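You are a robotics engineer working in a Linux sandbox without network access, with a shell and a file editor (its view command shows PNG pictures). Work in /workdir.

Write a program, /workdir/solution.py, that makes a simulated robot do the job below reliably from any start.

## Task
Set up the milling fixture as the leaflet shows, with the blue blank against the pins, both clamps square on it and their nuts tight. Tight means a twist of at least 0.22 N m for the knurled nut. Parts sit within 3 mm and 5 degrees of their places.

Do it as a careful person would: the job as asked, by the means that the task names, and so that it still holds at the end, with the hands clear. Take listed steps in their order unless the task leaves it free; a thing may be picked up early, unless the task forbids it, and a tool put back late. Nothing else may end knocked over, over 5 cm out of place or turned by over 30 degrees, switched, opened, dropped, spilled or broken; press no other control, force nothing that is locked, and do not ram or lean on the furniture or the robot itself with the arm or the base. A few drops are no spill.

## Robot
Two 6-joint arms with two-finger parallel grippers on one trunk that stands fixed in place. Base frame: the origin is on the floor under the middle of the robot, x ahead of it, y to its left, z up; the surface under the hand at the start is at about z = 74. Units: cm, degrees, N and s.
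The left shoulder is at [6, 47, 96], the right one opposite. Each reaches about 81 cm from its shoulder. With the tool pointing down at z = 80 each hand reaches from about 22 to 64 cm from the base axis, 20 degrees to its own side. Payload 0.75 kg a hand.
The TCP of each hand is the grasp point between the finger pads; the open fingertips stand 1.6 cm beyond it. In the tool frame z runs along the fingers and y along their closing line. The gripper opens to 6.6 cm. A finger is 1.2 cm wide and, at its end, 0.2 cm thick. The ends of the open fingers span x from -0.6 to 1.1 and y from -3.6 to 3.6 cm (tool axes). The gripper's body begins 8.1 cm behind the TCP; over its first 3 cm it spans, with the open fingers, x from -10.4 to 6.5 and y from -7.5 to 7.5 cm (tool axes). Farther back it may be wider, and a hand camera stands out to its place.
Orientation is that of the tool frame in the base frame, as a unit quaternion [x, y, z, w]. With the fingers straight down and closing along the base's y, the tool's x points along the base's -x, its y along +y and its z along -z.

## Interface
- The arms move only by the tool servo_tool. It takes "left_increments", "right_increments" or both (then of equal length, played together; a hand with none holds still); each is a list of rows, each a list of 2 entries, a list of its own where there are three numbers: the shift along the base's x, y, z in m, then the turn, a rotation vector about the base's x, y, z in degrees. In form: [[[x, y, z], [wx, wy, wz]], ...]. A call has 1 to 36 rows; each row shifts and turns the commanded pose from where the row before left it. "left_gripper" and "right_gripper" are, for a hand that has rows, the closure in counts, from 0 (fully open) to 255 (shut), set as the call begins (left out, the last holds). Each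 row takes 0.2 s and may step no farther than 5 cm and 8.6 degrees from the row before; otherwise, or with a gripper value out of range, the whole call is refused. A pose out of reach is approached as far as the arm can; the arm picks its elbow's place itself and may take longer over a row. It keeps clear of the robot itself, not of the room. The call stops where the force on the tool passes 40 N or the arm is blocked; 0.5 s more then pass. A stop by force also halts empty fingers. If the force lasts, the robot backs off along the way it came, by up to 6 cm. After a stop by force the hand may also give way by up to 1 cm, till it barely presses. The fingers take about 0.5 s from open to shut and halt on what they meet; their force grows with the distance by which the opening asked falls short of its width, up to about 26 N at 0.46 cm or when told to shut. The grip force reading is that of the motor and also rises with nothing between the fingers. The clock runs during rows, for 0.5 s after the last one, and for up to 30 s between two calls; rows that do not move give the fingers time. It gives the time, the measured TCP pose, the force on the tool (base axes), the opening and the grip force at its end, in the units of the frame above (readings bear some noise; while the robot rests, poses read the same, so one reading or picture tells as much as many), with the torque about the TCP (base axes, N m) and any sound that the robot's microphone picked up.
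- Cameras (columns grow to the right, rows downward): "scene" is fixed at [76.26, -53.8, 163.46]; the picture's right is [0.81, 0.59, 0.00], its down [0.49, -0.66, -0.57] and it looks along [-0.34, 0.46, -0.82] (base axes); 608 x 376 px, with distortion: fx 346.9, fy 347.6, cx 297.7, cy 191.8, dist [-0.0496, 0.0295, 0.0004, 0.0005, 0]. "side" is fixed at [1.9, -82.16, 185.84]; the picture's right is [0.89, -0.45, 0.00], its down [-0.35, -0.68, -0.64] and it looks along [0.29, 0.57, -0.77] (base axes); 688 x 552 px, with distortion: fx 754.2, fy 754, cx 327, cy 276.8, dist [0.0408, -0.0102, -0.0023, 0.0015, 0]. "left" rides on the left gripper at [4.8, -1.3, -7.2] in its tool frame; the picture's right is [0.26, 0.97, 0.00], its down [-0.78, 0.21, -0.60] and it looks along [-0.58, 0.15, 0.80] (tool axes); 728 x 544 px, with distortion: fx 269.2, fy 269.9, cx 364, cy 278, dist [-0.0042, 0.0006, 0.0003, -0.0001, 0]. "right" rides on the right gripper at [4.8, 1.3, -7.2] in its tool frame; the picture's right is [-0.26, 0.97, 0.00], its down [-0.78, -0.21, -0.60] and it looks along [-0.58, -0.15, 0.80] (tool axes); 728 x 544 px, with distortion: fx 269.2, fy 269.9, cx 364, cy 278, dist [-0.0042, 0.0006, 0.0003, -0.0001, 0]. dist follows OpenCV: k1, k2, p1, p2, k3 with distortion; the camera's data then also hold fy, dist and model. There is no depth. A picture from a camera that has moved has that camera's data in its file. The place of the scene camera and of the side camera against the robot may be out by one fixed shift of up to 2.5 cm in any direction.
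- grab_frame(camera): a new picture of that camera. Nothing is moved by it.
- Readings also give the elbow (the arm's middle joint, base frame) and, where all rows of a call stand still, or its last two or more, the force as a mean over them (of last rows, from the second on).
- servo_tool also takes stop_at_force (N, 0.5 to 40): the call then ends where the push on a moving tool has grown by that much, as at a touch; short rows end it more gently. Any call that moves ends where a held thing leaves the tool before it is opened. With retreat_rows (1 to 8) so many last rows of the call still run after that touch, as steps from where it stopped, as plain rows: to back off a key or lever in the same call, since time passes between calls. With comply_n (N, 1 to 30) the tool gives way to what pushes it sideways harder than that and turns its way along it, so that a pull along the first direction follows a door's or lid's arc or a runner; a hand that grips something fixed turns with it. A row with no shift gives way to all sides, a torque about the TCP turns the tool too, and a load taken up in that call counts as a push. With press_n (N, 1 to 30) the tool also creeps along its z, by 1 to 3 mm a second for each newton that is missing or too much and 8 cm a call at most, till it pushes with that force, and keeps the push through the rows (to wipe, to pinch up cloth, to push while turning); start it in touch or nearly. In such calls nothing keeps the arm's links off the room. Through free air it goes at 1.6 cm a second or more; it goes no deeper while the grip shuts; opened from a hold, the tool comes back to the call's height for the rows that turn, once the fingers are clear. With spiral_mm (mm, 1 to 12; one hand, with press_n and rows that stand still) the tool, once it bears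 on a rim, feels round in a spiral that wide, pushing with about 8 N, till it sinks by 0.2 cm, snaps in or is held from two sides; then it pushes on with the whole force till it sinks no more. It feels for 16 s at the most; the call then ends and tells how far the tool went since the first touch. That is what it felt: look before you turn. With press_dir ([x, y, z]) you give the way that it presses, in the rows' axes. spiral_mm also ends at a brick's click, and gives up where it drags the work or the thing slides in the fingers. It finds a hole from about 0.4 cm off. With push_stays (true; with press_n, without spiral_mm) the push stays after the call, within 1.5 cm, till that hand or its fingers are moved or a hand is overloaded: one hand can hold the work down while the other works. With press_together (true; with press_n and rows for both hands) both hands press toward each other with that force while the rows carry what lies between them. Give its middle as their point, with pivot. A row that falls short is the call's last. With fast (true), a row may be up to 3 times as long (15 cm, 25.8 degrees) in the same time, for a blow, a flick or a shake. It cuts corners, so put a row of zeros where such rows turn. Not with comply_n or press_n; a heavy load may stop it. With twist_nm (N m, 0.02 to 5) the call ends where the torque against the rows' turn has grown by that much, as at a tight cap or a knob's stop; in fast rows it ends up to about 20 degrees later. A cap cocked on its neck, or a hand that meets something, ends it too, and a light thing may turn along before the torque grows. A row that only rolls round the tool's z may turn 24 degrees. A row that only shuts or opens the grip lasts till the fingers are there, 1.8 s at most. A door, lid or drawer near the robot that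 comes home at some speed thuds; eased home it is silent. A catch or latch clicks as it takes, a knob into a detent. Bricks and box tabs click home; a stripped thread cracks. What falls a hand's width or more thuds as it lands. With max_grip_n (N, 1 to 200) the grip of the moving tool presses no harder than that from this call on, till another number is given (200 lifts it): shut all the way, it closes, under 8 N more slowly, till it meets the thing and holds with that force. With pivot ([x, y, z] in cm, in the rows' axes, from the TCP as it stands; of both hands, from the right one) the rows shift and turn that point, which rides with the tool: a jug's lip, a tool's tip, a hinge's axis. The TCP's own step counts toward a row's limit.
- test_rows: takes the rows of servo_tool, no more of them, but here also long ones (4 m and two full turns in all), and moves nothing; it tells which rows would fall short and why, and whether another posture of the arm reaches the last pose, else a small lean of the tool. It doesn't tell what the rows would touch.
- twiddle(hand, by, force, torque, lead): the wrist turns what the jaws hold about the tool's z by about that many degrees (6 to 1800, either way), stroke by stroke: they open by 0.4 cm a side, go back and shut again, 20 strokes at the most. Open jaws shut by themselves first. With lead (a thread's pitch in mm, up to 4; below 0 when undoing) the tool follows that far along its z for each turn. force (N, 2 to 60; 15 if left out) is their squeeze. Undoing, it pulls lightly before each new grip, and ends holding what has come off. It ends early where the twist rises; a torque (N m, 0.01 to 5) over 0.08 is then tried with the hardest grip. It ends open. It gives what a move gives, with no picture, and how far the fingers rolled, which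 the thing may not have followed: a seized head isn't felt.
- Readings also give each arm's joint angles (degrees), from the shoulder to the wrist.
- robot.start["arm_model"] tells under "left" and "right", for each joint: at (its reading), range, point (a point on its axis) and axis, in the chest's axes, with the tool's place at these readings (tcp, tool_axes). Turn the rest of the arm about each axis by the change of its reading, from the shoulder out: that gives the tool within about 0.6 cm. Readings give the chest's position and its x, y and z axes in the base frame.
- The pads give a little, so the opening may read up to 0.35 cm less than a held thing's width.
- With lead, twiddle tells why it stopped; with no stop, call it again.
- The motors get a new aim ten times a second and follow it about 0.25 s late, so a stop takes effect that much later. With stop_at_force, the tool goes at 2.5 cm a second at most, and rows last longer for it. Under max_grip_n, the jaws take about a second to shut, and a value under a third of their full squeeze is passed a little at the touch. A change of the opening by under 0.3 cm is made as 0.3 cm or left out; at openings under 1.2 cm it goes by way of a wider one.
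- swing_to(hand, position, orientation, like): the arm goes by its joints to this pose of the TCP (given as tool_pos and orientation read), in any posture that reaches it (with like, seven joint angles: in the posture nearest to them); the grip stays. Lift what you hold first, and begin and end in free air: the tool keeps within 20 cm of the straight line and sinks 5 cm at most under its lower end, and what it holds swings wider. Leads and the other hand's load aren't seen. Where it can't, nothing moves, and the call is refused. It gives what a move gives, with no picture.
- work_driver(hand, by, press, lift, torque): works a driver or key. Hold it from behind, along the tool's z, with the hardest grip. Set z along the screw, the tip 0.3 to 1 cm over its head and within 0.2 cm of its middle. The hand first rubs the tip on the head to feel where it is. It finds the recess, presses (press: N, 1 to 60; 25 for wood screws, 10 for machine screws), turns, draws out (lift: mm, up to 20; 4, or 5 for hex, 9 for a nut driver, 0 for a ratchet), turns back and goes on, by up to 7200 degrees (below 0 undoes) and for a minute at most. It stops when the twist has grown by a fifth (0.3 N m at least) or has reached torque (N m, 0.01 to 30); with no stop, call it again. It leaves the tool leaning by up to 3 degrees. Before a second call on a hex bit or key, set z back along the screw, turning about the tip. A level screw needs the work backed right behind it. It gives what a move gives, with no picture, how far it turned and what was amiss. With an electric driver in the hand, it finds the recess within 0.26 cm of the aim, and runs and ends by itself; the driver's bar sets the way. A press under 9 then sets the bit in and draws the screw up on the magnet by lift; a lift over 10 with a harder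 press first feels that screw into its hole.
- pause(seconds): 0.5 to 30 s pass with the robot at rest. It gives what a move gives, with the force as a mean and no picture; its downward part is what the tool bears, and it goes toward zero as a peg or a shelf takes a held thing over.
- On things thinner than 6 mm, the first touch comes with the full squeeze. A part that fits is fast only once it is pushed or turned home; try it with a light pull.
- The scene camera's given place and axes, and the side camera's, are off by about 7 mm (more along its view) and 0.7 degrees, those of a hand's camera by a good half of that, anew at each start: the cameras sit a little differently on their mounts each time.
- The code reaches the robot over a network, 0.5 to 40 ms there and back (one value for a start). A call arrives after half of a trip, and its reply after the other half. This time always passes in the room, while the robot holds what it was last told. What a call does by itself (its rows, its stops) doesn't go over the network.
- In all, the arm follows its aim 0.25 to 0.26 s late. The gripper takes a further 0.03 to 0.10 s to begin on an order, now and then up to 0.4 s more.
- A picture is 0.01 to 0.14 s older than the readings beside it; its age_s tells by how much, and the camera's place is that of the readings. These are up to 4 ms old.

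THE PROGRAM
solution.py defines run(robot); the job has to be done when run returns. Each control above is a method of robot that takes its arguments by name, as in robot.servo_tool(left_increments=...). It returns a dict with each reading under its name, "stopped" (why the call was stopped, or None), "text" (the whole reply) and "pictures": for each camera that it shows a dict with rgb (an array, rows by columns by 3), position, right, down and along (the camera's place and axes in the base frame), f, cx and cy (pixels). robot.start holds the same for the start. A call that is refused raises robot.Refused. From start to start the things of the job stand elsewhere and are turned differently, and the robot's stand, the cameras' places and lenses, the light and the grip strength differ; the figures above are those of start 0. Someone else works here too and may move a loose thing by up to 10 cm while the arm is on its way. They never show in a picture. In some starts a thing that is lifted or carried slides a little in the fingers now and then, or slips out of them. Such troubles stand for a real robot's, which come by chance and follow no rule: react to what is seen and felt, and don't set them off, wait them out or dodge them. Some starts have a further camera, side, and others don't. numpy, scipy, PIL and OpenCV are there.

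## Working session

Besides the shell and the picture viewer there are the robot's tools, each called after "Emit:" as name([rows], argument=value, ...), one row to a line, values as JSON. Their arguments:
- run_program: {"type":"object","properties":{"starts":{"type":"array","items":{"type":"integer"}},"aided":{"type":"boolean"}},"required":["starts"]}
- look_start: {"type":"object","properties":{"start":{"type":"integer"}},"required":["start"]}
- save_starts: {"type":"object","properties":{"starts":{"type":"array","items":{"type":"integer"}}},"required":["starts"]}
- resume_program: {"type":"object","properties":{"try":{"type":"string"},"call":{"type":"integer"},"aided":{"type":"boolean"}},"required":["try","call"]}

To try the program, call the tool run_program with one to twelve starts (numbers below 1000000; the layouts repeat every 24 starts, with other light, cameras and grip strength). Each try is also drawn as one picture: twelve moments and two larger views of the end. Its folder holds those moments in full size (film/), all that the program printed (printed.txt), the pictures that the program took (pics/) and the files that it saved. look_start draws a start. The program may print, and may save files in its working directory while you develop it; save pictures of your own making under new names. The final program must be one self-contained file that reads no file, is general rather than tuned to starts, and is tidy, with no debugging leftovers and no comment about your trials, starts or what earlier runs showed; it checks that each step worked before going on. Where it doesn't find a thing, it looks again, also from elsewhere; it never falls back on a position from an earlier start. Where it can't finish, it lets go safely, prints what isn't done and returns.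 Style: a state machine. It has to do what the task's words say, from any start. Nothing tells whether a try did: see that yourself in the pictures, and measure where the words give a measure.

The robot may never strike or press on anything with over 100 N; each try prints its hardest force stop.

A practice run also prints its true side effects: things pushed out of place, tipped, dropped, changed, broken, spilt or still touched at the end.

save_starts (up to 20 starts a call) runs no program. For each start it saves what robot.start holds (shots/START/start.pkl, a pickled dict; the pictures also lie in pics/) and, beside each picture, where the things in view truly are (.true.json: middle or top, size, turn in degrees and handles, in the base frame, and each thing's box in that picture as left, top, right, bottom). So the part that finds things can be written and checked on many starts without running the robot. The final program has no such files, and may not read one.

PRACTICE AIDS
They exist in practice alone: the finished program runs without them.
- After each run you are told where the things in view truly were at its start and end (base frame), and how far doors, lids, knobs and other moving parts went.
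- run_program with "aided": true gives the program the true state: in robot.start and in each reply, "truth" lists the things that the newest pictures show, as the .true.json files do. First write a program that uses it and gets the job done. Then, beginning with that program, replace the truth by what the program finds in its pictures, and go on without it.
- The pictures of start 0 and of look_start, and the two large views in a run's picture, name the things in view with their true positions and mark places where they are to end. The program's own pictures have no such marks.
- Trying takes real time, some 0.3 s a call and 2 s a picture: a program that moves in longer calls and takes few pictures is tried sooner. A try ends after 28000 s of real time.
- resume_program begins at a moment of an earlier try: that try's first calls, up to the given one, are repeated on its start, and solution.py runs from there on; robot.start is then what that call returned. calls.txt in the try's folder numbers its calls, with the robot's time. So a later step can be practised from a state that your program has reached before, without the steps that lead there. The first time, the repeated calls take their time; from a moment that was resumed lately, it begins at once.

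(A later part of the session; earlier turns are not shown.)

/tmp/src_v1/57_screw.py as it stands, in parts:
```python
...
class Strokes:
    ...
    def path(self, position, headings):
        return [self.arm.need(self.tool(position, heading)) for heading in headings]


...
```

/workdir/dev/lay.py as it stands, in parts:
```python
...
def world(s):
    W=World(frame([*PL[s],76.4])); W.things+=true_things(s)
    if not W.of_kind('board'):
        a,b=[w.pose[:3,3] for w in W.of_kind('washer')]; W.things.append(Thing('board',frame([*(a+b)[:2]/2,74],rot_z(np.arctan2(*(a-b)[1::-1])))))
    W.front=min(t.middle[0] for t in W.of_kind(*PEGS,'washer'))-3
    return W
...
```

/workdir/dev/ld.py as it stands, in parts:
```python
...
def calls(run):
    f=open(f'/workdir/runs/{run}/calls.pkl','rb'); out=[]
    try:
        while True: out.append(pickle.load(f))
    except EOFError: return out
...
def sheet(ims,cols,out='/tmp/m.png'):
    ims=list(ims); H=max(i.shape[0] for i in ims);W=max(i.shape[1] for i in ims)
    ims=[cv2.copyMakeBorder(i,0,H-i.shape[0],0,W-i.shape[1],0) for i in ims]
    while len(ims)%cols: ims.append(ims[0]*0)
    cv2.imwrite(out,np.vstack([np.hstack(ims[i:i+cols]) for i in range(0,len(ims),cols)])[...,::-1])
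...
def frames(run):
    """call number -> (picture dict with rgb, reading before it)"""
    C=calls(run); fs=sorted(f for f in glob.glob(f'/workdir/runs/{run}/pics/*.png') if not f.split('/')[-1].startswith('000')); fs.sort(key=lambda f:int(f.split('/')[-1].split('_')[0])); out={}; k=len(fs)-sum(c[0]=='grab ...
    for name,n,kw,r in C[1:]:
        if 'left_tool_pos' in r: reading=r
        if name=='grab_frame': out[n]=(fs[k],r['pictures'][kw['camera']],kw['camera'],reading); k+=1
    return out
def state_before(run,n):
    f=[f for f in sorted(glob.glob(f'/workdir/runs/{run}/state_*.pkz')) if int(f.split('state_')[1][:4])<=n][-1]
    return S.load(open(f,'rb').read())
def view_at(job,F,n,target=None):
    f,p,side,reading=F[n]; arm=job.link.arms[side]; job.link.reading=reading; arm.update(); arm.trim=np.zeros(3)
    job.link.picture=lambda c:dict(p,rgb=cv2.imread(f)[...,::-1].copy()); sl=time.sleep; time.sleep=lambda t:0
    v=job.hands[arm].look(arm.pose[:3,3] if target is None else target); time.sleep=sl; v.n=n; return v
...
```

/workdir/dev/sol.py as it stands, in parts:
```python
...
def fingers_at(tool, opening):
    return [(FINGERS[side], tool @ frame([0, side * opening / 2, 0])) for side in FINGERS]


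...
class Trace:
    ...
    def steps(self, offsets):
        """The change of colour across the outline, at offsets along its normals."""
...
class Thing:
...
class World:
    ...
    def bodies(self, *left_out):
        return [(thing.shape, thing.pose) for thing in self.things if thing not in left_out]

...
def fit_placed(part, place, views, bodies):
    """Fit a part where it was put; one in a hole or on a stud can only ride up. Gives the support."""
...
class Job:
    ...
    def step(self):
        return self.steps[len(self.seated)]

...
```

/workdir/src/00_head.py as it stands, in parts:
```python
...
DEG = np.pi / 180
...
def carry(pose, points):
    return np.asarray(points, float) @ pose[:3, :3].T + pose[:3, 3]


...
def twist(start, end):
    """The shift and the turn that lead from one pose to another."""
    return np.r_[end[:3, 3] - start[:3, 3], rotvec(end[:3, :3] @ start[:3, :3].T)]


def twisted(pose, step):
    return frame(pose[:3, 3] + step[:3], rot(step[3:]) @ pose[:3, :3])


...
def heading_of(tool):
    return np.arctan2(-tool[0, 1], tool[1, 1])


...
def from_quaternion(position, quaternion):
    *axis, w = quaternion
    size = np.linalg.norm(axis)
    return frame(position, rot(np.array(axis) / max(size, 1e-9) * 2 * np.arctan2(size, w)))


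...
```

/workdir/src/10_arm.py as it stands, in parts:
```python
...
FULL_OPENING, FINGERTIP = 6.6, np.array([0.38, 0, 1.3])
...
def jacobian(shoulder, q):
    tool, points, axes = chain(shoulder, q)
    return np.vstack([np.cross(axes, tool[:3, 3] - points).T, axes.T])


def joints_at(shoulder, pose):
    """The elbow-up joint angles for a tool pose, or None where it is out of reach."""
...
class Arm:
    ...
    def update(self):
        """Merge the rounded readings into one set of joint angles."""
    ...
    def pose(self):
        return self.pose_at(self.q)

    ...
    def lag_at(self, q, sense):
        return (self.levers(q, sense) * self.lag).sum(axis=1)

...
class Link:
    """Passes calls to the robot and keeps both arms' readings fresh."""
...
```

View /tmp/m1.png

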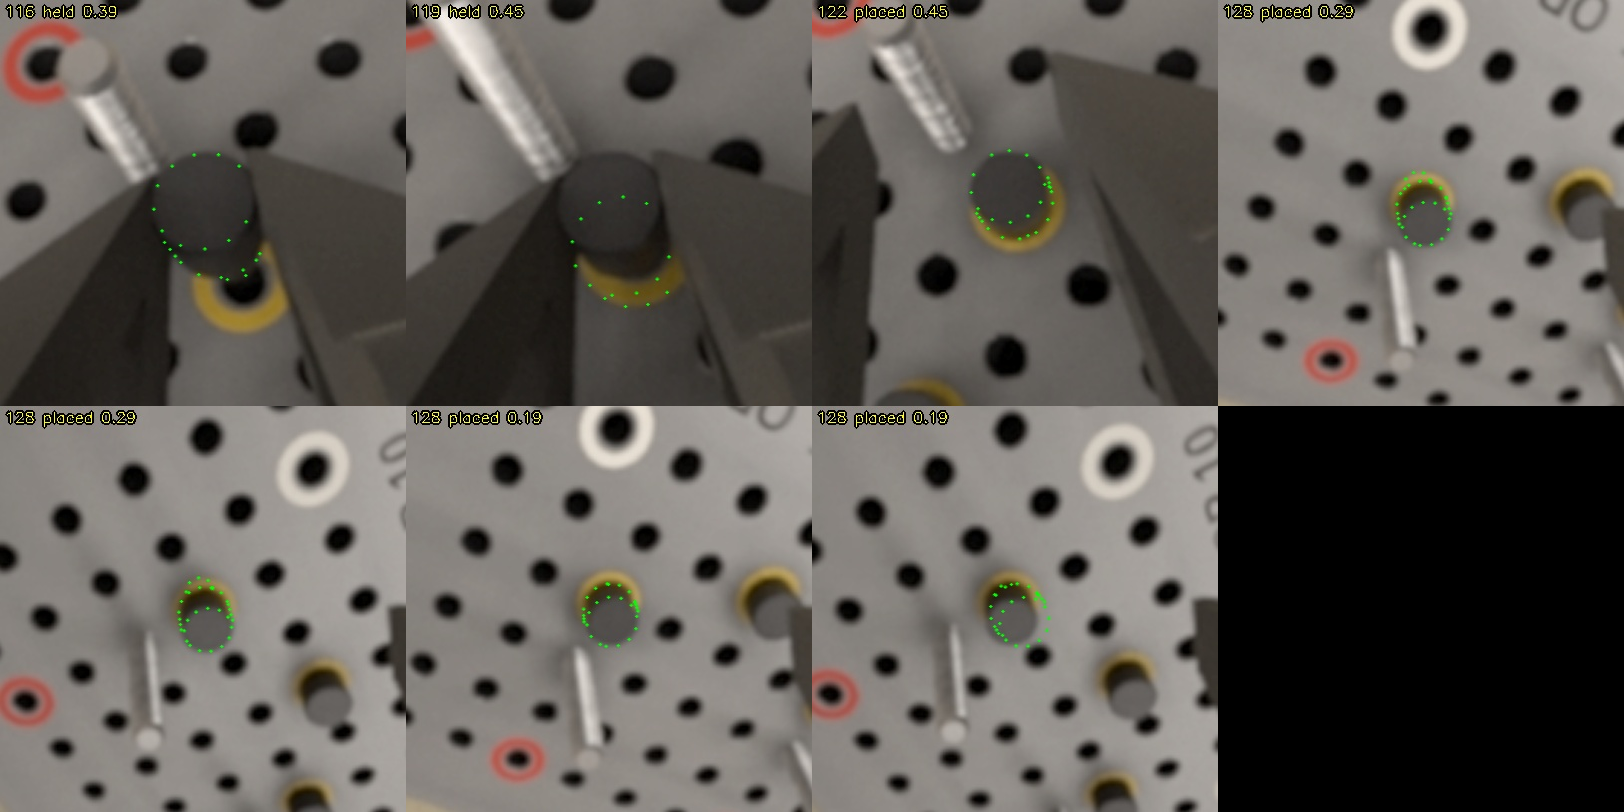

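View /tmp/m.png

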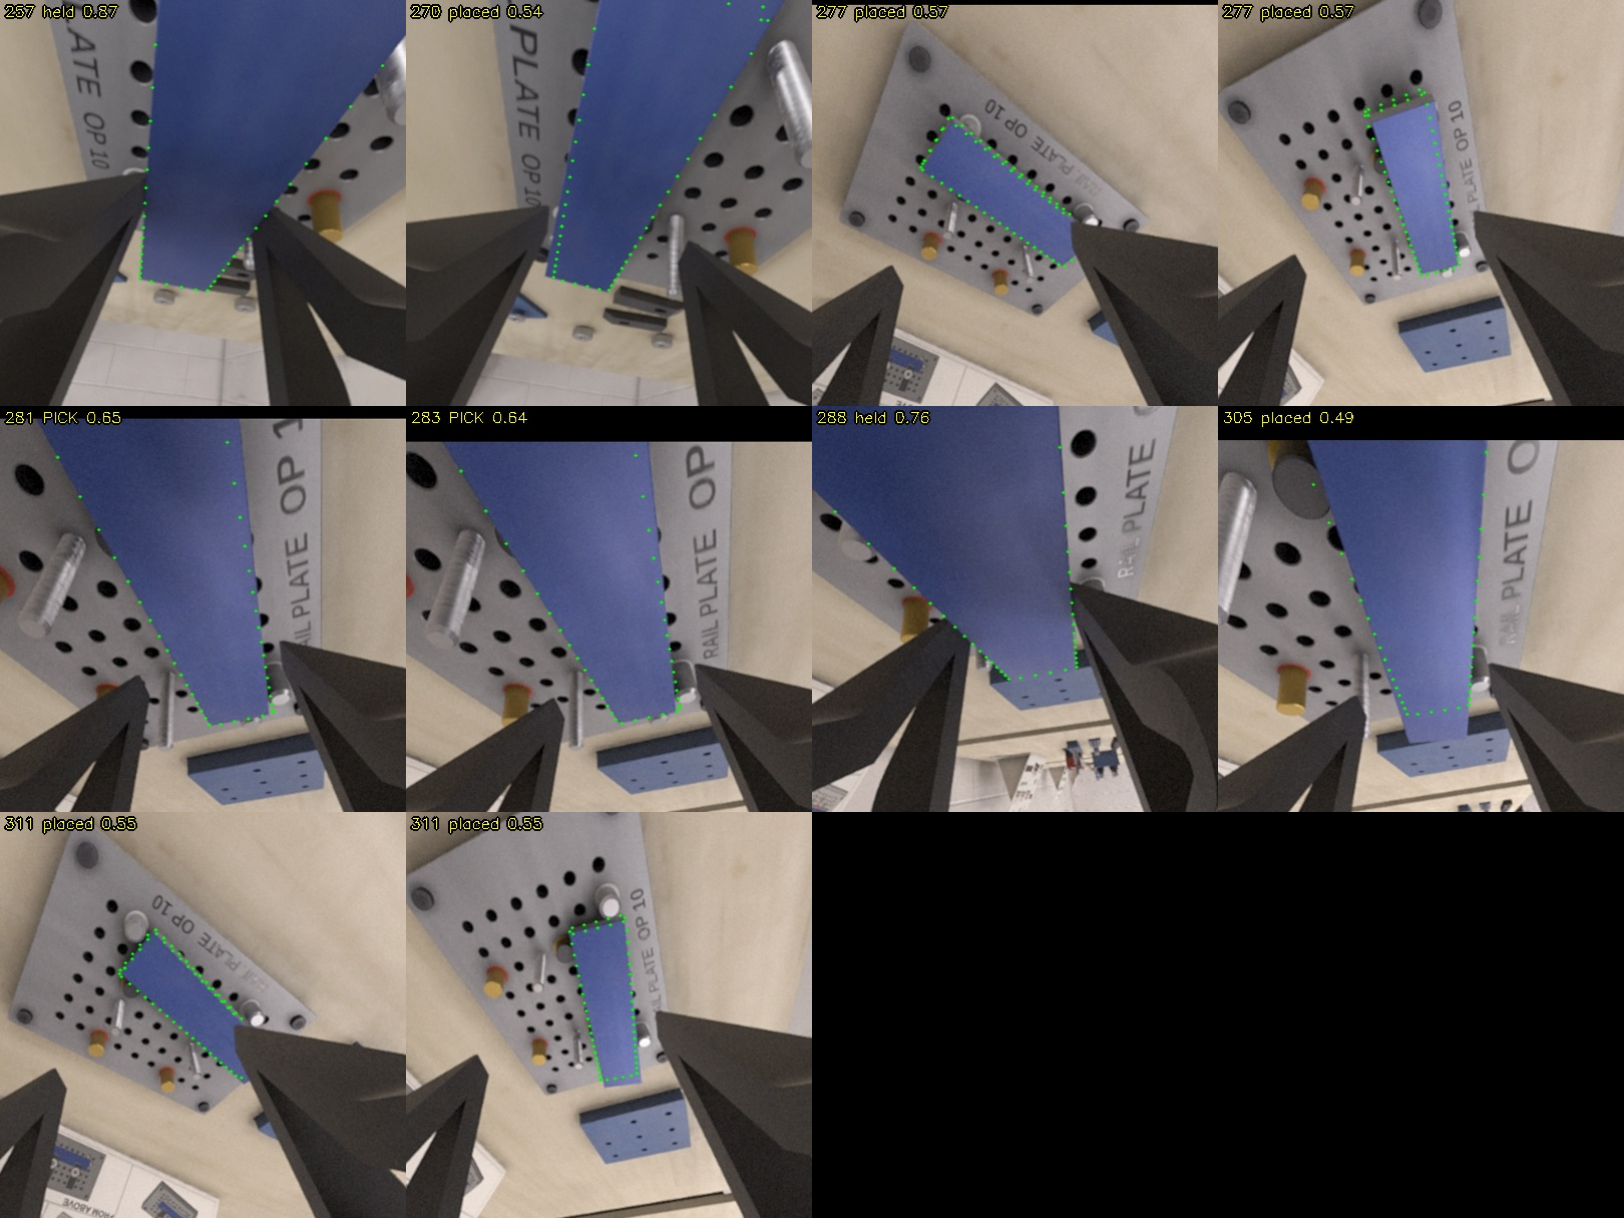

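```bash
cd /workdir; cat > dev/t49.py <<'E'
import sys; sys.path.insert(0,'/workdir/dev')
from ld import *
X=[];Y=[]
for run in ['035_start67','035_start71','032_start60','032_start63','030_start49']:
    C=calls(run)
    class R: start=C[0][3]; Refused=KeyError
    l=Link(R())
    for side,a in l.arms.items():
        ok=False; prev=None
        for name,n,kw,r in C[1:]:
            if name=='swing_to' and kw['hand']==side: a.aim=from_quaternion(kw['position'],kw['orientation']); ok=True
            for s,w in kw.get(side+'_increments',[]): a.aim=twisted(a.aim,np.r_[np.array(s)*100,np.array(w)*DEG])
            if side+'_increments' in kw:
                if r['stopped'] or 'press_n' in kw: ok=False
                l.reading=r; a.update(); qa=joints_at(a.shoulder,a.aim) if ok else None
                if qa is None: prev=None; continue
                J=jacobian(a.shoulder,a.q); tau=J[:3].T@np.array(r[side+'_force'])/100+J[3:].T@np.array(r[side+'_ft_torque']); cur=(a.q.copy(),(qa-a.q)/DEG,tau)
                if prev and np.abs(cur[0]-prev[0]).max()<3*DEG: X.append(cur[2]-prev[2]); Y.append(cur[1]-prev[1])
                prev=cur
X=np.array(X);Y=np.array(Y); print(len(X))
for j in range(6):
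    k=X[:,j]@Y[:,j]/(X[:,j]@X[:,j]); print(j,round(k,3),'resid',np.median(np.abs(Y[:,j]-k*X[:,j])).round(3),'spread',Y[:,j].std().round(2))
E
python3 dev/t49.py; awk -F'[][ ]' '$2>=346 && $2<=392' runs/035_start67/log.txt | cut -c1-150;  awk -F'[][ ]' '$2>=560 && $2<=812' runs/035_start71/log.txt | grep -v -e "see PLACED1 nut" -e " short" | cut -c1-130 | awk 'NR<16 || NR%3==0'
```

```text
1513
0 -0.085 resid 0.073 spread 0.24
1 -0.246 resid 0.282 spread 0.77
2 -0.121 resid 0.235 spread 0.5
3 -0.171 resid 0.127 spread 0.25
4 -0.058 resid 0.197 spread 0.38
5 -1.912 resid 0.211 spread 0.38
[346 546]  see CHECK clamp 0.78 [ 0.4 -0.5 -0.4] -0.1 trim [0. 0. 0.]
[346 546] ===== 9 clamp [34.03 -6.05 74.48] left cost 0.4 open 3.8/3.5 pick [34.03 -5.97 75.93] h-90 l30 drop [52.07  3.6  80.77] h-0 l30  cpu 0
[349 556]  see PICK clamp 0.86 [ 0.5 -1.1 -0.3] -0.1 trim [0. 0. 0.]
[352 559]  took [-0.8 -0.3  0.3] w 2.35
[355 566]  held 0.69 [-0.1  0.  -0.1] [ 0.1  0.1 -0.1] trim [ 0.  -0.2 -0.5] w 2.35 
[357 568]  aligned [-0.7  0.6 -2.3] [ 0.3  0.1 -0. ] F [ 5.2 -6.4 -3.9]
[358 569]  brought [-0.4  0.6 -0.7] [0.2 0.  0.1] F [-0.8  0.2  0.7]
[359 569]  held 0.68 [ 0.  -0.  -0.1] [ 0.1  0.  -0.1] trim [ 0.3 -0.1 -0. ] w 2.35 
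[359 569]  entered [-0.1  0.6 19.4] [0.1 0.  0.1] F [-0.8  0.2  0.7]
[360 570]  brought [-0.8  0.6 -0.7] [0.2 0.1 0.2] F [-0.3  1.  -0.3]
[361 571]  brought [-0.8  0.3  0.7] [0.3 0.  0.1] F [-5.2  5.6  2.3]
[364 574]  see PLACED1 clamp 0.76 [-2.1  0.5  0. ] -0.1
[370 584]  see PLACED3 clamp 0.57 [-1.9 -0.   0. ] -0.0
[370 584] ===== 10 clamp [ 54.1  -25.29  74.56] right cost 0.7 open 3.8/3.5 pick [ 54.14 -25.29  76.  ] h4 l25 drop [52.14 -4.4  80.76] h-0 l25  cpu 0
[373 591]  see PICK clamp 0.77 [ 0.6 -0.1 -1.2] -0.0 trim [0. 0. 0.]
[376 595]  took [ 0.   0.6 -0. ] w 2.35
[379 600]  held 0.64 [-0.5 -0.2 -0.8] [ 0.  -0.1 -0.2] trim [-0.6  0.   0.2] w 2.35 
[382 603]  aligned [-1.7 -2.  -2.1] [-0.5  0.4 -0.2] F [-2.3 -2.3 -1.8]
[383 604]  brought [-1.6 -1.  -4.5] [-0.4  0.2 -0.1] F [ 1.9  3.  -1.2]
[384 604]  held 0.61 [-0.  -0.   0.1] [ 0.   0.  -0.2] trim [ 0.4 -0.1  0.1] w 2.35 
[384 604]  entered [-0.6 -1.2 14.9] [-0.5  0.2  0.1] F [ 1.9  3.  -1.2]
[385 606]  brought [-1.6 -1.1 -2. ] [-0.2  0.2  0. ] F [-2.7 -2.1  0.3]
[387 607]  brought [-0.4  0.   0.8] [-0.1  0.1  0.1] F [0.1 2.5 1.3]
[390 610]  see PLACED1 clamp 0.72 [-1.  0.  0.] -0.1
[390 610] ===== 11 washer [ 36.51 -23.86  75.93] right cost 4.9 open 3.6/3.3 pick [ 36.15 -23.5   77.33] h-45 l35 drop [50.69  3.16 82.02] h60 l35  cp
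[392 616]  see PICK washer 0.81 [-0.3  0.4 -0.8] 0.0 trim [0. 0. 0.]
[560 880] tighten -> CHECK
[561 880] ===== 14 nut [ 39.77 -34.71  74.69] right cost 0.8 open 4.4/4.1 pick [ 39.77 -35.05  76.13] h90 l35 drop [55.8   0.6  83
[564 890]  see PICK nut 0.73 [-0.2 -0.9  2.4] 0.0 trim [0. 0. 0.]
[566 893]  took [ 0.2 -3.3  0.3] w 2.9
[569 899]  held 0.62 [-0.1  0.3  0.7] [ 0.2  0.  -0.1] trim [ 0.2 -0.3 -0.2] w 2.9 
[572 902]  aligned [1.5 1.3 2.2] [-0.  -0.3  0. ] F [ 6.2  5.3 -2.2]
[573 904]  brought [0.7 0.3 3.6] [-0.5  0.2 -0. ] F [-4.  -5.1 10.3]
[574 904]  held 0.65 [ 0.5  0.1 -0.7] [ 0.1 -0.1 -0.1] trim [-0.5 -0.2  0.1] w 2.9 
[574 904]  entered [-0.6 -0.   7.7] [-0.5  0.   0. ] F [-4.  -5.1 10.3]
[575 905]  turn right 45>21 at 21 height 0.77 0.09 2.9 [-4.   0.1] 
[580 916]  at [-2.4  0.3 -4.4]
[587 924]  turn left -5>-80 at -80 height 0.75 0.09 2.9 [-4.7  0.6] 
[592 932]  turn left -5>-80 at -80 height 0.73 0.02 2.86 [-3.6  0.7] 
[598 941]  turn left -5>-80 at -80 height 0.69 0.07 2.9 [-2.9  0.3] 
[603 948]  turn left -5>-80 at -80 height 0.66 0.04 2.86 [-2.6  0.8] 
[619 973]  turn left -5>-80 at -80 height 0.59 0.07 2.9 [-2.2  0.7] 
[635 998]  turn left -5>-80 at -80 height 0.52 0.11 2.83 [-2.   0.5] 
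[652 1022]  turn left -5>-80 at -80 height 0.45 0.09 2.9 [-1.2  0.6] 
[671 1048]  turn left -5>-80 at -80 height 0.35 0.11 2.83 [-0.4  0.6] 
[691 1075]  turn left -5>-80 at -80 height 0.26 0.05 2.9 [-3.4  0.9] 
[711 1103]  turn left -5>-80 at -80 height 0.19 0.08 2.83 [-3.9  0.4] 
[731 1131]  turn left -5>-80 at -81 height 0.13 0.06 2.9 [0.3 0.6] 
[751 1159]  turn left -5>-80 at -81 height 0.05 0.1 2.83 [0.5 0.5] 
[802 1213]  NOTE pulled up 0.56 [55.82  1.06 82.57] h-36 l35 arc 82.5
[811 1224]  see PLACED3 clamp 0.59 [-0.2 -1.   0. ] -0.1
[812 1229] finish -> DONE
```

```bash
cd /workdir; cat > dev/t50.py <<'E'
import sys; sys.path.insert(0,'/workdir/dev')
from ld import *
for run,side,ns in [('035_start67','left',(262,263,264)),('032_start60','left',(244,245,246)),('032_start63','right',(248,249,250,251,252))]:
    C=calls(run)
    class R: start=C[0][3]; Refused=KeyError
    l=Link(R()); a=l.arms[side]
    for name,n,kw,r in C[1:]:
        if name=='swing_to' and kw['hand']==side: a.aim=from_quaternion(kw['position'],kw['orientation'])
        for s,w in kw.get(side+'_increments',[]): a.aim=twisted(a.aim,np.r_[np.array(s)*100,np.array(w)*DEG])
        if n in ns:
            l.reading=r; a.update(); J=jacobian(a.shoulder,a.q); tau=J[:3].T@np.array(r[side+'_force'])/100+J[3:].T@np.array(r[side+'_ft_torque'])
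            print(run[-2:],n,'beyond',((joints_at(a.shoulder,a.aim)-a.q-a.lag_at(a.q,np.zeros(6)))/DEG),'tau',-tau)
for run,a,b,k in [('035_start71',520,811,10),('035_start70',295,711,9)]:
    job=state_before(run,b-10); F=frames(run); cl=job.seated[k]; pl=job.steps[k][1]; out=[]
    for n in F:
        if a<=n<=b:
            v=view_at(job,F,n,pl.pose[:3,3])
            if np.linalg.norm(v.eye-cl.middle)<20:
                t=Thing('clamp',pl.pose); s=fit_placed(t,pl,[v],job.world.bodies(cl)); w=twist(pl.pose,t.pose)
                if s>.45: out.append(f'{n}:{w[5]/DEG:.1f}')
    print(run,*out)
E
python3 dev/t50.py
```

```text
67 262 beyond [ 0.05  0.82  0.49 -0.1   0.14  0.56] tau [-0.33  3.31  2.12  0.14  0.52  0.03]
67 263 beyond [-0.82 -1.29  1.28 -0.06 -0.15  0.12] tau [-1.42 -0.42  1.9  -0.18  2.1  -0.05]
67 264 beyond [ 0.51 -0.55  0.8   0.74  1.22 -0.79] tau [ 1.02  0.68  4.22  0.52  3.4  -0.29]
60 244 beyond [ 0.    1.28 -0.33 -0.25  0.41 -0.05] tau [-0.52  1.72  0.62 -0.29 -0.23  0.  ]
60 245 beyond [-0.71 -0.61  0.18 -0.64  0.67 -0.41] tau [-1.15  0.36  2.95 -0.59  2.23 -0.21]
60 246 beyond [ 0.49 -0.48  0.59 -0.13  1.82  0.41] tau [ 0.24 -0.64  4.9   0.15  4.18  0.08]
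63 248 beyond [ 0.01  0.86 -0.47 -0.08 -0.13 -0.21] tau [-0.44  0.31 -1.32  0.   -1.08 -0.05]
63 249 beyond [ 0.71 -0.78  0.72  0.43  0.28  0.43] tau [ 1.74 -0.62  1.74  0.37  1.57  0.22]
63 250 beyond [ 1.26  1.01 -0.57  0.6   0.08 -0.05] tau [ 1.77  0.66 -1.95  0.65 -1.17  0.04]
63 251 beyond [ 1.54 -0.6   0.37  0.81  0.49 -0.14] tau [ 2.11 -0.24  1.1   0.44  0.95  0.14]
63 252 beyond [ 1.9  -0.57  0.42  0.8   1.1   0.53] tau [3.2  0.03 3.53 0.67 2.57 0.49]
035_start71 561:-0.9 569:-0.2 574:-0.1 578:-0.1 584:0.0 590:0.2 595:-0.0 601:0.1 606:0.0 611:0.1 617:0.0 622:0.0 627:-0.0 633:-0.0 638:-0.0 644:-0.1 649:0.2 655:0.0 662:0.2 669:0.4 674:0.6 680:0.9 687:1.2 694:1.6 701:2.0 707:1.8 714:2.3 721:2.7 728:2.6 734:2.6 741:3.0 748:3.3 754:2.9 761:3.6 805:4.0
035_start70 295:0.2 302:0.2 307:0.2 310:0.1 317:0.3 322:-0.2 325:0.3 333:0.2 336:0.2 340:0.3 346:0.2 353:0.1 359:0.2 365:0.2 371:0.1 377:0.1 384:0.1 391:0.1 398:0.2 405:0.1 412:0.1 419:0.3 426:0.2 433:0.5 440:0.9 447:1.3 454:1.5 461:1.6 504:2.7 514:3.3 519:3.3 521:3.4 526:3.4 528:3.4 532:3.3 536:2.9 541:4.5 548:4.3 555:4.4 562:4.2 569:4.9 576:6.8 583:6.8 590:5.1 597:7.1 603:6.7 610:8.5 617:3.8 624:3.8 631:3.8 638:4.0 645:4.1 652:4.2 659:4.0 705:3.3
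```

```bash
cd /workdir; cat > dev/t51.py <<'E'
import sys; sys.path.insert(0,'/workdir/dev')
from ld import *
run,a,b,side=sys.argv[1],int(sys.argv[2]),int(sys.argv[3]),sys.argv[4]
job=state_before(run,a); C=calls(run); arm=job.link.arms[side]; F=frames(run); seat=job.step[1].pose[:3,3]; ims=[]
for name,n,kw,r in C[1:]:
    if a<=n<=b:
        if n in F:
            v=view_at(job,F,n,seat); ims.append(v.rgb[150:500,180:560]); print(n,'pic trim',arm.trim); continue
        job.link.reading=r; arm.update(); c=np.vstack([carry(p,s.corners) for s,p in fingers_at(arm.pose,arm.width)]); t=carry(arm.pose,FINGERTIP)-seat
        print(n,name[:5],len(kw.get(side+'_increments',[])),'tip',t,'over clamp',round(c[:,2].min()-seat[2]+.4,2),f'h{heading_of(arm.pose)/DEG:.0f}','w',arm.width,'F',r[side+'_force'])
sheet(ims,4)
E
python3 dev/t51.py 035_start71 686 708 left
```

```text
686 servo 11 tip [0.07 0.03 1.04] over clamp 0.87 h-6 w 4.24 F [-7.2, 8.1, 0.8]
687 pic trim [ 0.02  0.03 -0.07]
688 servo 1 tip [ 0.22 -0.01  1.07] over clamp 0.89 h-5 w 4.24 F [3.4, -4.1, -0.7]
689 servo 1 tip [ 0.24 -0.03  1.28] over clamp 1.09 h-5 w 4.24 F [3.4, -2.7, -3.1]
690 servo 1 tip [0.28 0.06 1.44] over clamp 1.25 h-5 w 2.9 F [1.2, 1.3, -2.2]
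691 servo 11 tip [ 0.12 -0.21  1.41] over clamp 1.23 h-80 w 2.9 F [-9.1, 6.0, 3.7]
692 servo 1 tip [ 0.07 -0.13  0.98] over clamp 0.8 h-81 w 4.19 F [-9.8, 6.6, 0.8]
693 servo 11 tip [0.02 0.02 0.95] over clamp 0.77 h-6 w 4.19 F [-6.4, 7.8, 0.9]
694 pic trim [-0.01  0.02 -0.04]
695 servo 1 tip [ 0.11 -0.    1.01] over clamp 0.83 h-6 w 4.19 F [-7.8, 8.9, 0.6]
696 servo 1 tip [ 0.15 -0.07  1.39] over clamp 1.21 h-5 w 4.19 F [7.1, -8.3, -1.7]
697 servo 1 tip [0.2  0.05 1.38] over clamp 1.2 h-5 w 2.86 F [8.2, -8.8, 0.1]
698 servo 10 tip [ 0.07 -0.22  1.36] over clamp 1.18 h-80 w 2.83 F [-10.1, 6.8, 4.0]
699 servo 1 tip [ 0.18 -0.23  1.33] over clamp 1.15 h-80 w 4.24 F [-1.6, 1.6, 1.7]
700 servo 11 tip [0.09 0.02 0.96] over clamp 0.78 h-5 w 4.24 F [-6.0, 7.5, 1.2]
701 pic trim [ 0.01  0.01 -0.03]
702 servo 1 tip [0.17 0.06 1.11] over clamp 0.93 h-5 w 4.24 F [-7.4, 9.8, 0.6]
703 servo 1 tip [0.25 0.02 1.09] over clamp 0.91 h-5 w 2.9 F [3.2, -3.5, 6.1]
704 servo 10 tip [ 0.07 -0.2   1.07] over clamp 0.9 h-81 w 2.9 F [-8.5, 5.4, 1.0]
705 servo 1 tip [ 0.12 -0.    0.97] over clamp 0.78 h-80 w 4.2 F [-9.6, 6.6, 0.7]
706 servo 11 tip [-0.   -0.02  0.88] over clamp 0.7 h-6 w 4.2 F [-6.4, 7.8, 0.6]
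707 pic trim [-0.01 -0.03 -0.02]
708 servo 1 tip [ 0.1  -0.04  0.91] over clamp 0.73 h-5 w 4.2 F [-7.3, 8.2, 1.1]
```

View /tmp/m.png

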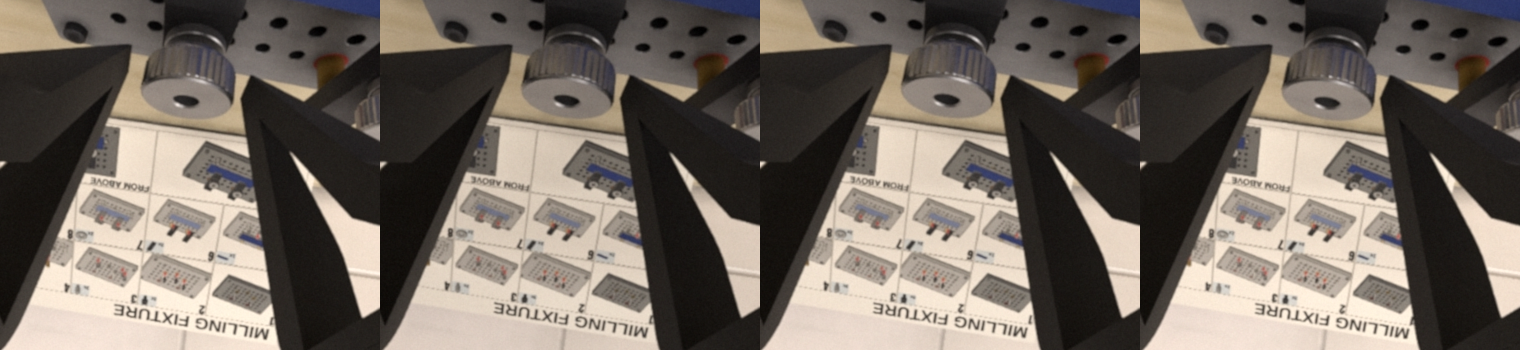

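```bash
cd /workdir; wc -l src/*; ls dev runs | tail -120
```

```text
   109 src/00_head.py
   267 src/10_arm.py
   225 src/20_plate.py
   309 src/30_shapes.py
   111 src/40_world.py
   247 src/42_find.py
    57 src/45_scout.py
   260 src/50_plan.py
   196 src/55_handle.py
    79 src/57_screw.py
   370 src/60_job.py
  2230 total
t5.py
t50.py
t51.py
t6.py
t7.py
t8.py
t9.py
vis.py
w
x1.py
x2.py
x3.py
x30.py
x31.py
x4.py
x5.py
x6.py
x7.py
x8.py

runs:
002_start1
004_start0
005_start0
005_start2
006_start4
006_start7
007_start4
007_start7
008_start7
009_start4
009_start7
010_start4
010_start7
011_start7
012_start7
013_start0
013_start1
013_start10
013_start11
013_start2
013_start3
013_start4
013_start5
013_start6
013_start7
013_start8
013_start9
014_start7
015_start0
015_start11
015_start2
015_start5
015_start7
015_start9
016_start5
017_start5
018_start8
019_start8
020_start8
021_start12
021_start13
021_start14
021_start15
021_start16
021_start17
021_start18
021_start19
021_start20
021_start21
021_start22
021_start23
022_start32
023_start25
023_start26
023_start27
023_start32
024_start27
025_start27
026_start36
026_start37
026_start38
026_start39
026_start40
026_start41
026_start42
026_start43
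027_start37
028_start39
029_start40
030_start44
030_start45
030_start46
030_start47
030_start48
030_start49
030_start50
030_start51
031_start52
031_start53
031_start54
031_start55
031_start56
031_start57
031_start58
031_start59
032_start60
032_start61
032_start62
032_start63
033_start49
034_start63
035_start64
035_start65
035_start66
035_start67
035_start68
035_start69
035_start70
035_start71
```

```bash
cd /workdir; cat src/00_head.py src/10_arm.py
```

```text
"""Sets up the milling fixture: rest buttons, locating pins, heel posts, blank, clamps, washers, nuts.

Lengths are in cm and angles in radians; poses are 4 x 4 matrices in the base frame.
"""
import collections
import enum
import functools
import itertools
import time
from dataclasses import dataclass

import cv2
import numpy as np
from scipy.optimize import least_squares
from scipy.spatial import ConvexHull

cv2.setNumThreads(1)
DEG = np.pi / 180
UP = np.array([0.0, 0.0, 1.0])


class Trouble(Exception):
    """A step did not work as expected."""


class Stopped(Trouble):
    """A move ended early."""


# ---------------------------------------------------------------- geometry

def rot(vector):
    return cv2.Rodrigues(np.asarray(vector, float))[0]


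def rotvec(matrix):
    return cv2.Rodrigues(np.ascontiguousarray(matrix[:3, :3]))[0].ravel()


def rot_y(angle):
    c, s = np.cos(angle), np.sin(angle)
    return np.array([[c, 0, s], [0, 1, 0], [-s, 0, c]])


def rot_z(angle):
    c, s = np.cos(angle), np.sin(angle)
    return np.array([[c, -s, 0], [s, c, 0], [0, 0, 1]])


def frame(position=(0, 0, 0), rotation=np.eye(3)):
    pose = np.eye(4)
    pose[:3, :3], pose[:3, 3] = rotation, position
    return pose


def inverse(pose):
    return frame(-pose[:3, :3].T @ pose[:3, 3], pose[:3, :3].T)


def carry(pose, points):
    return np.asarray(points, float) @ pose[:3, :3].T + pose[:3, 3]


def shifted(pose, shift):
    return frame(pose[:3, 3] + shift, pose[:3, :3])


def twist(start, end):
    """The shift and the turn that lead from one pose to another."""
    return np.r_[end[:3, 3] - start[:3, 3], rotvec(end[:3, :3] @ start[:3, :3].T)]


def twisted(pose, step):
    return frame(pose[:3, 3] + step[:3], rot(step[3:]) @ pose[:3, :3])


def tool_frame(position, heading, lean):
    """Fingers down, closing level and across the heading, tips leaning out along the heading."""
    return frame(position, rot_z(heading) @ rot_y(np.pi - lean))


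def heading_of(tool):
    return np.arctan2(-tool[0, 1], tool[1, 1])


def from_axes(position, axes):
    u, _, v = np.linalg.svd(np.array(axes, float).T)
    return frame(position, u @ v)


def from_quaternion(position, quaternion):
    *axis, w = quaternion
    size = np.linalg.norm(axis)
    return frame(position, rot(np.array(axis) / max(size, 1e-9) * 2 * np.arctan2(size, w)))


def to_quaternion(pose):
    vector = rotvec(pose)
    angle = np.linalg.norm(vector)
    return [*(vector / max(angle, 1e-9) * np.sin(angle / 2)), np.cos(angle / 2)]


def wrap(angle, period=2 * np.pi):
    return (angle + period / 2) % period - period / 2


def unit(vector):
    return vector / np.maximum(np.linalg.norm(vector, axis=-1, keepdims=True), 1e-9)


# ---------------------------------------------------------------- arms

UPPER_ARM, FOREARM, HAND = np.array([5.957, 0, 30.007]), 30.0, 19.98
ELBOW_STRAIGHT = np.arctan2(UPPER_ARM[0], UPPER_ARM[2])
JOINT_LOW = np.array([-170, -95, 30, -120, 12, -165]) * DEG
JOINT_HIGH = np.array([170, 66, 165, 120, 120, 165]) * DEG
FULL_OPENING, FINGERTIP = 6.6, np.array([0.38, 0, 1.3])


def chain(shoulder, q):
    """The tool's pose, and a point on and the direction of each joint's axis."""
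    base = rot_z(q[0])
    upper = base @ rot_y(q[1])
    fore = upper @ rot_y(q[2])
    rolled = fore @ rot_z(q[3])
    tool = rolled @ rot_y(q[4]) @ rot_z(q[5])
    elbow = shoulder + upper @ UPPER_ARM
    wrist = elbow + fore[:, 2] * FOREARM
    points = np.array([shoulder, shoulder, elbow, wrist, wrist, wrist])
    axes = np.array([UP, base[:, 1], base[:, 1], fore[:, 2], rolled[:, 1], tool[:, 2]])
    return frame(wrist + tool[:, 2] * HAND, tool), points, axes


def jacobian(shoulder, q):
    tool, points, axes = chain(shoulder, q)
    return np.vstack([np.cross(axes, tool[:3, 3] - points).T, axes.T])


def joints_at(shoulder, pose):
    """The elbow-up joint angles for a tool pose, or None where it is out of reach."""
    wrist = pose[:3, 3] - pose[:3, 2] * HAND - shoulder
    upper = np.linalg.norm(UPPER_ARM)
    cos = (wrist @ wrist - upper ** 2 - FOREARM ** 2) / (2 * upper * FOREARM)
    if abs(cos) > 1:
        return None
    bend, swing = np.arccos(cos), np.arctan2(wrist[1], wrist[0])
    lift = np.arctan2(np.hypot(*wrist[:2]), wrist[2]) - np.arctan2(FOREARM * np.sin(bend), upper + FOREARM * cos)
    m = (rot_z(swing) @ rot_y(lift + bend)).T @ pose[:3, :3]
    return np.array([swing, lift - ELBOW_STRAIGHT, bend + ELBOW_STRAIGHT, np.arctan2(m[1, 2], m[0, 2]),
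                     np.arccos(np.clip(m[2, 2], -1, 1)), np.arctan2(m[2, 1], -m[2, 0])])


class Arm:
    """One arm, steered by its joints. It learns how far each soft joint stays behind its command."""

    def __init__(self, link, side):
        self.link, self.side = link, side
        start = link.reading
        model, picture = start["arm_model"][side], start["pictures"][side]
        chest = np.array(start["chest position"])
        self.shoulder = np.round(chest + model["point"][1], 1)
        tool = from_axes(chest + model["tcp"], model["tool_axes"])
        tool[:3, 3] = start[side + "_tool_pos"]
        self.nominal_mount = inverse(tool) @ camera_pose(picture)
        self.mount = self.nominal_mount.copy()
        self.offsets, self.footing, self.trim = np.zeros(6), np.eye(4), np.zeros(3)
        self.wood = None
        self.aim = tool
        self.in_step = False
        self.load = 0.0
        self.failed = []
        # Per joint, the lag by its own weight, by friction, by friction under weight, and per kg carried.
        self.lag = np.array([[0, 0.3, 0, 0], [-1.28, 0.18, 0.58, -0.9], [-0.6, 0.3, 0.15, -1.0],
                             [-0.9, 0.15, 0, -2], [-0.6, 0.1, 0, -2], [0, 0.3, 0, 0]]) * DEG
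        self.lag_doubt = np.array([np.diag(np.square([0.12, 0.07, 0.07, 0.5]) * DEG ** 2)] * 6)
        self.q = None
        self.update()

    # ----- readings

    def update(self):
        """Merge the rounded readings into one set of joint angles."""
        reading, side = self.link.reading, self.side
        mirror = -1 if side == "left" else 1
        read = np.array(reading[side + "_joint angles"])[[0, 1, 3, 4, 5, 6]] * [mirror, 1, 1, mirror, 1, mirror] * DEG
        tool = from_quaternion(reading[side + "_tool_pos"], reading[side + "_orientation"])
        weight = 1 / np.r_[[0.008] * 3, [0.04 * DEG] * 3]
        design = np.vstack([jacobian(self.shoulder, read) * weight[:, None], np.eye(6) / (0.03 * DEG)])
        miss = np.r_[twist(chain(self.shoulder, read)[0], tool) * weight, np.zeros(6)]
        self.q = read + np.linalg.lstsq(design, miss, rcond=None)[0]
        self.width = reading[side + "_width"]
        self.torque = reading[side + "_ft_torque"][2]

    def pose_at(self, q):
        return shifted(self.footing @ chain(self.shoulder, q + self.offsets)[0], self.trim)

    @property
    def pose(self):
        return self.pose_at(self.q)

    def solve(self, pose, slack=0.0):
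        """The joint readings that put the tool truly at a pose, or None."""
        q = joints_at(self.shoulder, inverse(self.footing) @ shifted(pose, -self.trim))
        if q is None:
            return None
        q = q - self.offsets
        return q if np.all((q > JOINT_LOW - slack) & (q < JOINT_HIGH + slack)) else None

    def need(self, pose, slack=6 * DEG):
        q = self.solve(pose, slack)
        if q is None:
            raise Trouble(f"a pose is out of the {self.side} arm's reach")
        return q

    def bearing(self, position):
        return np.arctan2(position[1] - self.shoulder[1], position[0] - self.shoulder[0])

    # ----- the lag of the joints

    def levers(self, q, sense):
        tool, points, axes = chain(self.shoulder, q)
        masses = np.array([points[2], points[3], tool[:3, 3] - 11 * tool[:3, 2], tool[:3, 3]])
        lever = -np.cross(axes[None], masses[:, None] - points[None])[..., 2]
        lever[0, 2:] = lever[1, 3:] = 0
        own = np.array([0.9, 0.6, 1.0, 0]) @ lever / [1, 100, 55, 12, 12, 12]
        carried = self.load * lever[3] / [1, 55, 35, 20, 20, 20]
        return np.stack([own, sense, sense * np.abs(own + 0.7 * carried), carried], axis=1)

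    def lag_at(self, q, sense):
        return (self.levers(q, sense) * self.lag).sum(axis=1)

    def learn_lag(self, sense, slid):
        seen = joints_at(self.shoulder, self.aim) - self.q
        for j, x in enumerate(self.levers(self.q, sense)):
            if slid[j]:
                spread = self.lag_doubt[j] @ x
                gain = spread / (x @ spread + (0.25 * DEG) ** 2)
                self.lag[j] += gain * np.clip(seen[j] - x @ self.lag[j], -0.8 * DEG, 0.8 * DEG)
                self.lag_doubt[j] -= np.outer(gain, spread)

    # ----- commands

    def servo(self, rows, **options):
        return self.link.call("servo_tool", **{self.side + "_increments": rows}, **options)

    def send(self, commands, rest=0, **options):
        """Play commanded joint angles as rows."""
        rows = []
        for q in commands:
            pose = chain(self.shoulder, q)[0]
            step = twist(self.aim, pose)
            count = int(max(np.linalg.norm(step[:3]) / 4.9, np.linalg.norm(step[3:]) / (8.5 * DEG))) + 1
            rows += [[list(step[:3] / count / 100), list(step[3:] / count / DEG)]] * count
            self.aim = pose
        rows += [[[0, 0, 0], [0, 0, 0]]] * rest
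        for first in range(0, len(rows), 36):
            reply = self.servo(rows[first:first + 36], **options)
            reason = reply["stopped"] or next((text for name, text in reply.items() if "out of reach" in name), None)
            if reason:
                self.in_step = False
                raise Stopped(reason)

    def get_in_step(self):
        """Give the arm an absolute command, so that the commanded pose is known again."""
        self.aim = chain(self.shoulder, self.q + self.lag_at(self.q, np.zeros(6)))[0]
        self.link.call("swing_to", hand=self.side, position=list(self.aim[:3, 3]), orientation=to_quaternion(self.aim),
                       like=list(self.link.reading[self.side + "_joint angles"]))
        self.in_step = True

    def follow(self, path, free=True, **options):
        """Go through joint readings, one a row, each commanded ahead by the lag."""
        if not self.in_step:
            self.get_in_step()
        start, commands, last, sense = self.q, [], self.q, np.zeros(6)
        for q in path:
            moves = np.abs(q - last) > 0.06 * DEG
            sense, last = np.where(moves, np.sign(q - last), sense), np.where(moves, q, last)
            commands.append(q + self.lag_at(q, sense))
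        self.send(commands, **options)
        if free:
            self.learn_lag(sense, (self.q - start) * sense > 0.5 * DEG)

    def way(self, start, pose, pace, straight):
        """Joint readings, one a row, that lead from others to a pose: straight for the tool, or even in the joints."""
        first, goal = self.pose_at(start), self.need(pose)
        step = twist(first, pose)
        turn = max(np.linalg.norm(step[3:]), np.abs(goal - start).max())
        rows = max(np.linalg.norm(step[:3]) / pace, turn / (min(pace, 4) * 2 * DEG))
        count = int(rows) + (2 if rows > 0.6 else 1) + (rows > 3)
        speeds = np.minimum(np.minimum(np.arange(1, count + 1) * 0.55, np.arange(count, 0, -1) * 0.35), 1)
        fractions = np.cumsum(speeds) / speeds.sum()
        if straight:
            return [self.need(twisted(first, step * fraction), 15 * DEG) for fraction in fractions]
        return [start + (goal - start) * fraction for fraction in fractions]

    def swing(self, pose, pace=4.0, **options):
        self.follow(self.way(self.q, pose, pace, False), **options)

    def line(self, pose, pace=1.5, **options):
        self.follow(self.way(self.q, pose, pace, True), **options)

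    def raised(self, pose, height, back=0.0):
        """A pose lifted to a height, and drawn toward the shoulder by at least so much or until it is in reach."""
        inward = unit((self.shoulder - pose[:3, 3]) * [1, 1, 0])
        for more in np.arange(0, 12, 0.5):
            result = shifted(pose, max(0, height - pose[2, 3]) * UP + (back + more) * inward)
            if self.solve(result, 3 * DEG) is not None:
                return result
        return shifted(pose, max(0, height - pose[2, 3]) * UP)

    def settle(self, pose, within, tries=2):
        """Aim anew until the fingertips are within so much of their place along each base axis."""
        for _ in range(tries):
            if np.all(np.abs(carry(pose, FINGERTIP) - carry(self.pose, FINGERTIP)) < within):
                break
            self.follow([self.need(pose)], free=False)

    def opened(self, opening):
        """The option that sets the fingers as a call begins."""
        return {self.side + "_gripper": round(float(np.clip(255 * (1 - opening / FULL_OPENING), 0, 255)))}

    def grip(self, opening):
        self.send([], rest=1, **self.opened(opening))

    def press(self, force, stroke=None, **options):
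        """Let the robot push the tool down, then on along a stroke; the commanded pose is then no longer known."""
        rows = [[[0, 0, 0], [0, 0, 0]]] * 2
        if stroke is not None:
            count = int(np.linalg.norm(stroke) / 0.6) + 1
            rows = rows * 3 + [[list(stroke / count / 100), [0, 0, 0]]] * count
        self.in_step = False
        self.servo(rows, press_n=force, press_dir=[0, 0, -1], **options)

    # ----- the hand's camera

    def adjust(self, errors):
        """Take on the errors of the joints' readings, of the camera's mount and of the shoulder's place."""
        self.offsets, self.mount = errors[:6], twisted(self.nominal_mount, errors[6:12])
        self.footing = moved(np.eye(4), np.r_[errors[12:], 0], self.shoulder)

    def true_camera(self, nominal):
        return self.pose_at(joints_at(self.shoulder, nominal @ inverse(self.nominal_mount))) @ self.mount

    def look(self):
        time.sleep(0.25)
        view = View(self.link.picture(self.side))
        view.arm, view.opening = self, self.width
        return self.place(view)

    def place(self, view):
        """Give a picture the pose that the best known errors imply."""
        view.pose = self.true_camera(view.nominal)
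        view.tool = view.pose @ inverse(self.mount)
        view.fingers = fingers_at(view.tool, view.opening)
        return view


class Link:
    """Passes calls to the robot and keeps both arms' readings fresh."""

    def __init__(self, robot):
        self.robot, self.reading = robot, robot.start
        self.arms = {side: Arm(self, side) for side in ("left", "right")}

    def call(self, name, **arguments):
        try:
            self.reading = getattr(self.robot, name)(**arguments)
        except self.robot.Refused as refusal:
            raise Trouble(f"{name} was refused: {refusal}") from refusal
        for arm in self.arms.values():
            arm.update()
        return self.reading

    def picture(self, camera):
        return self.robot.grab_frame(camera=camera)["pictures"][camera]
```

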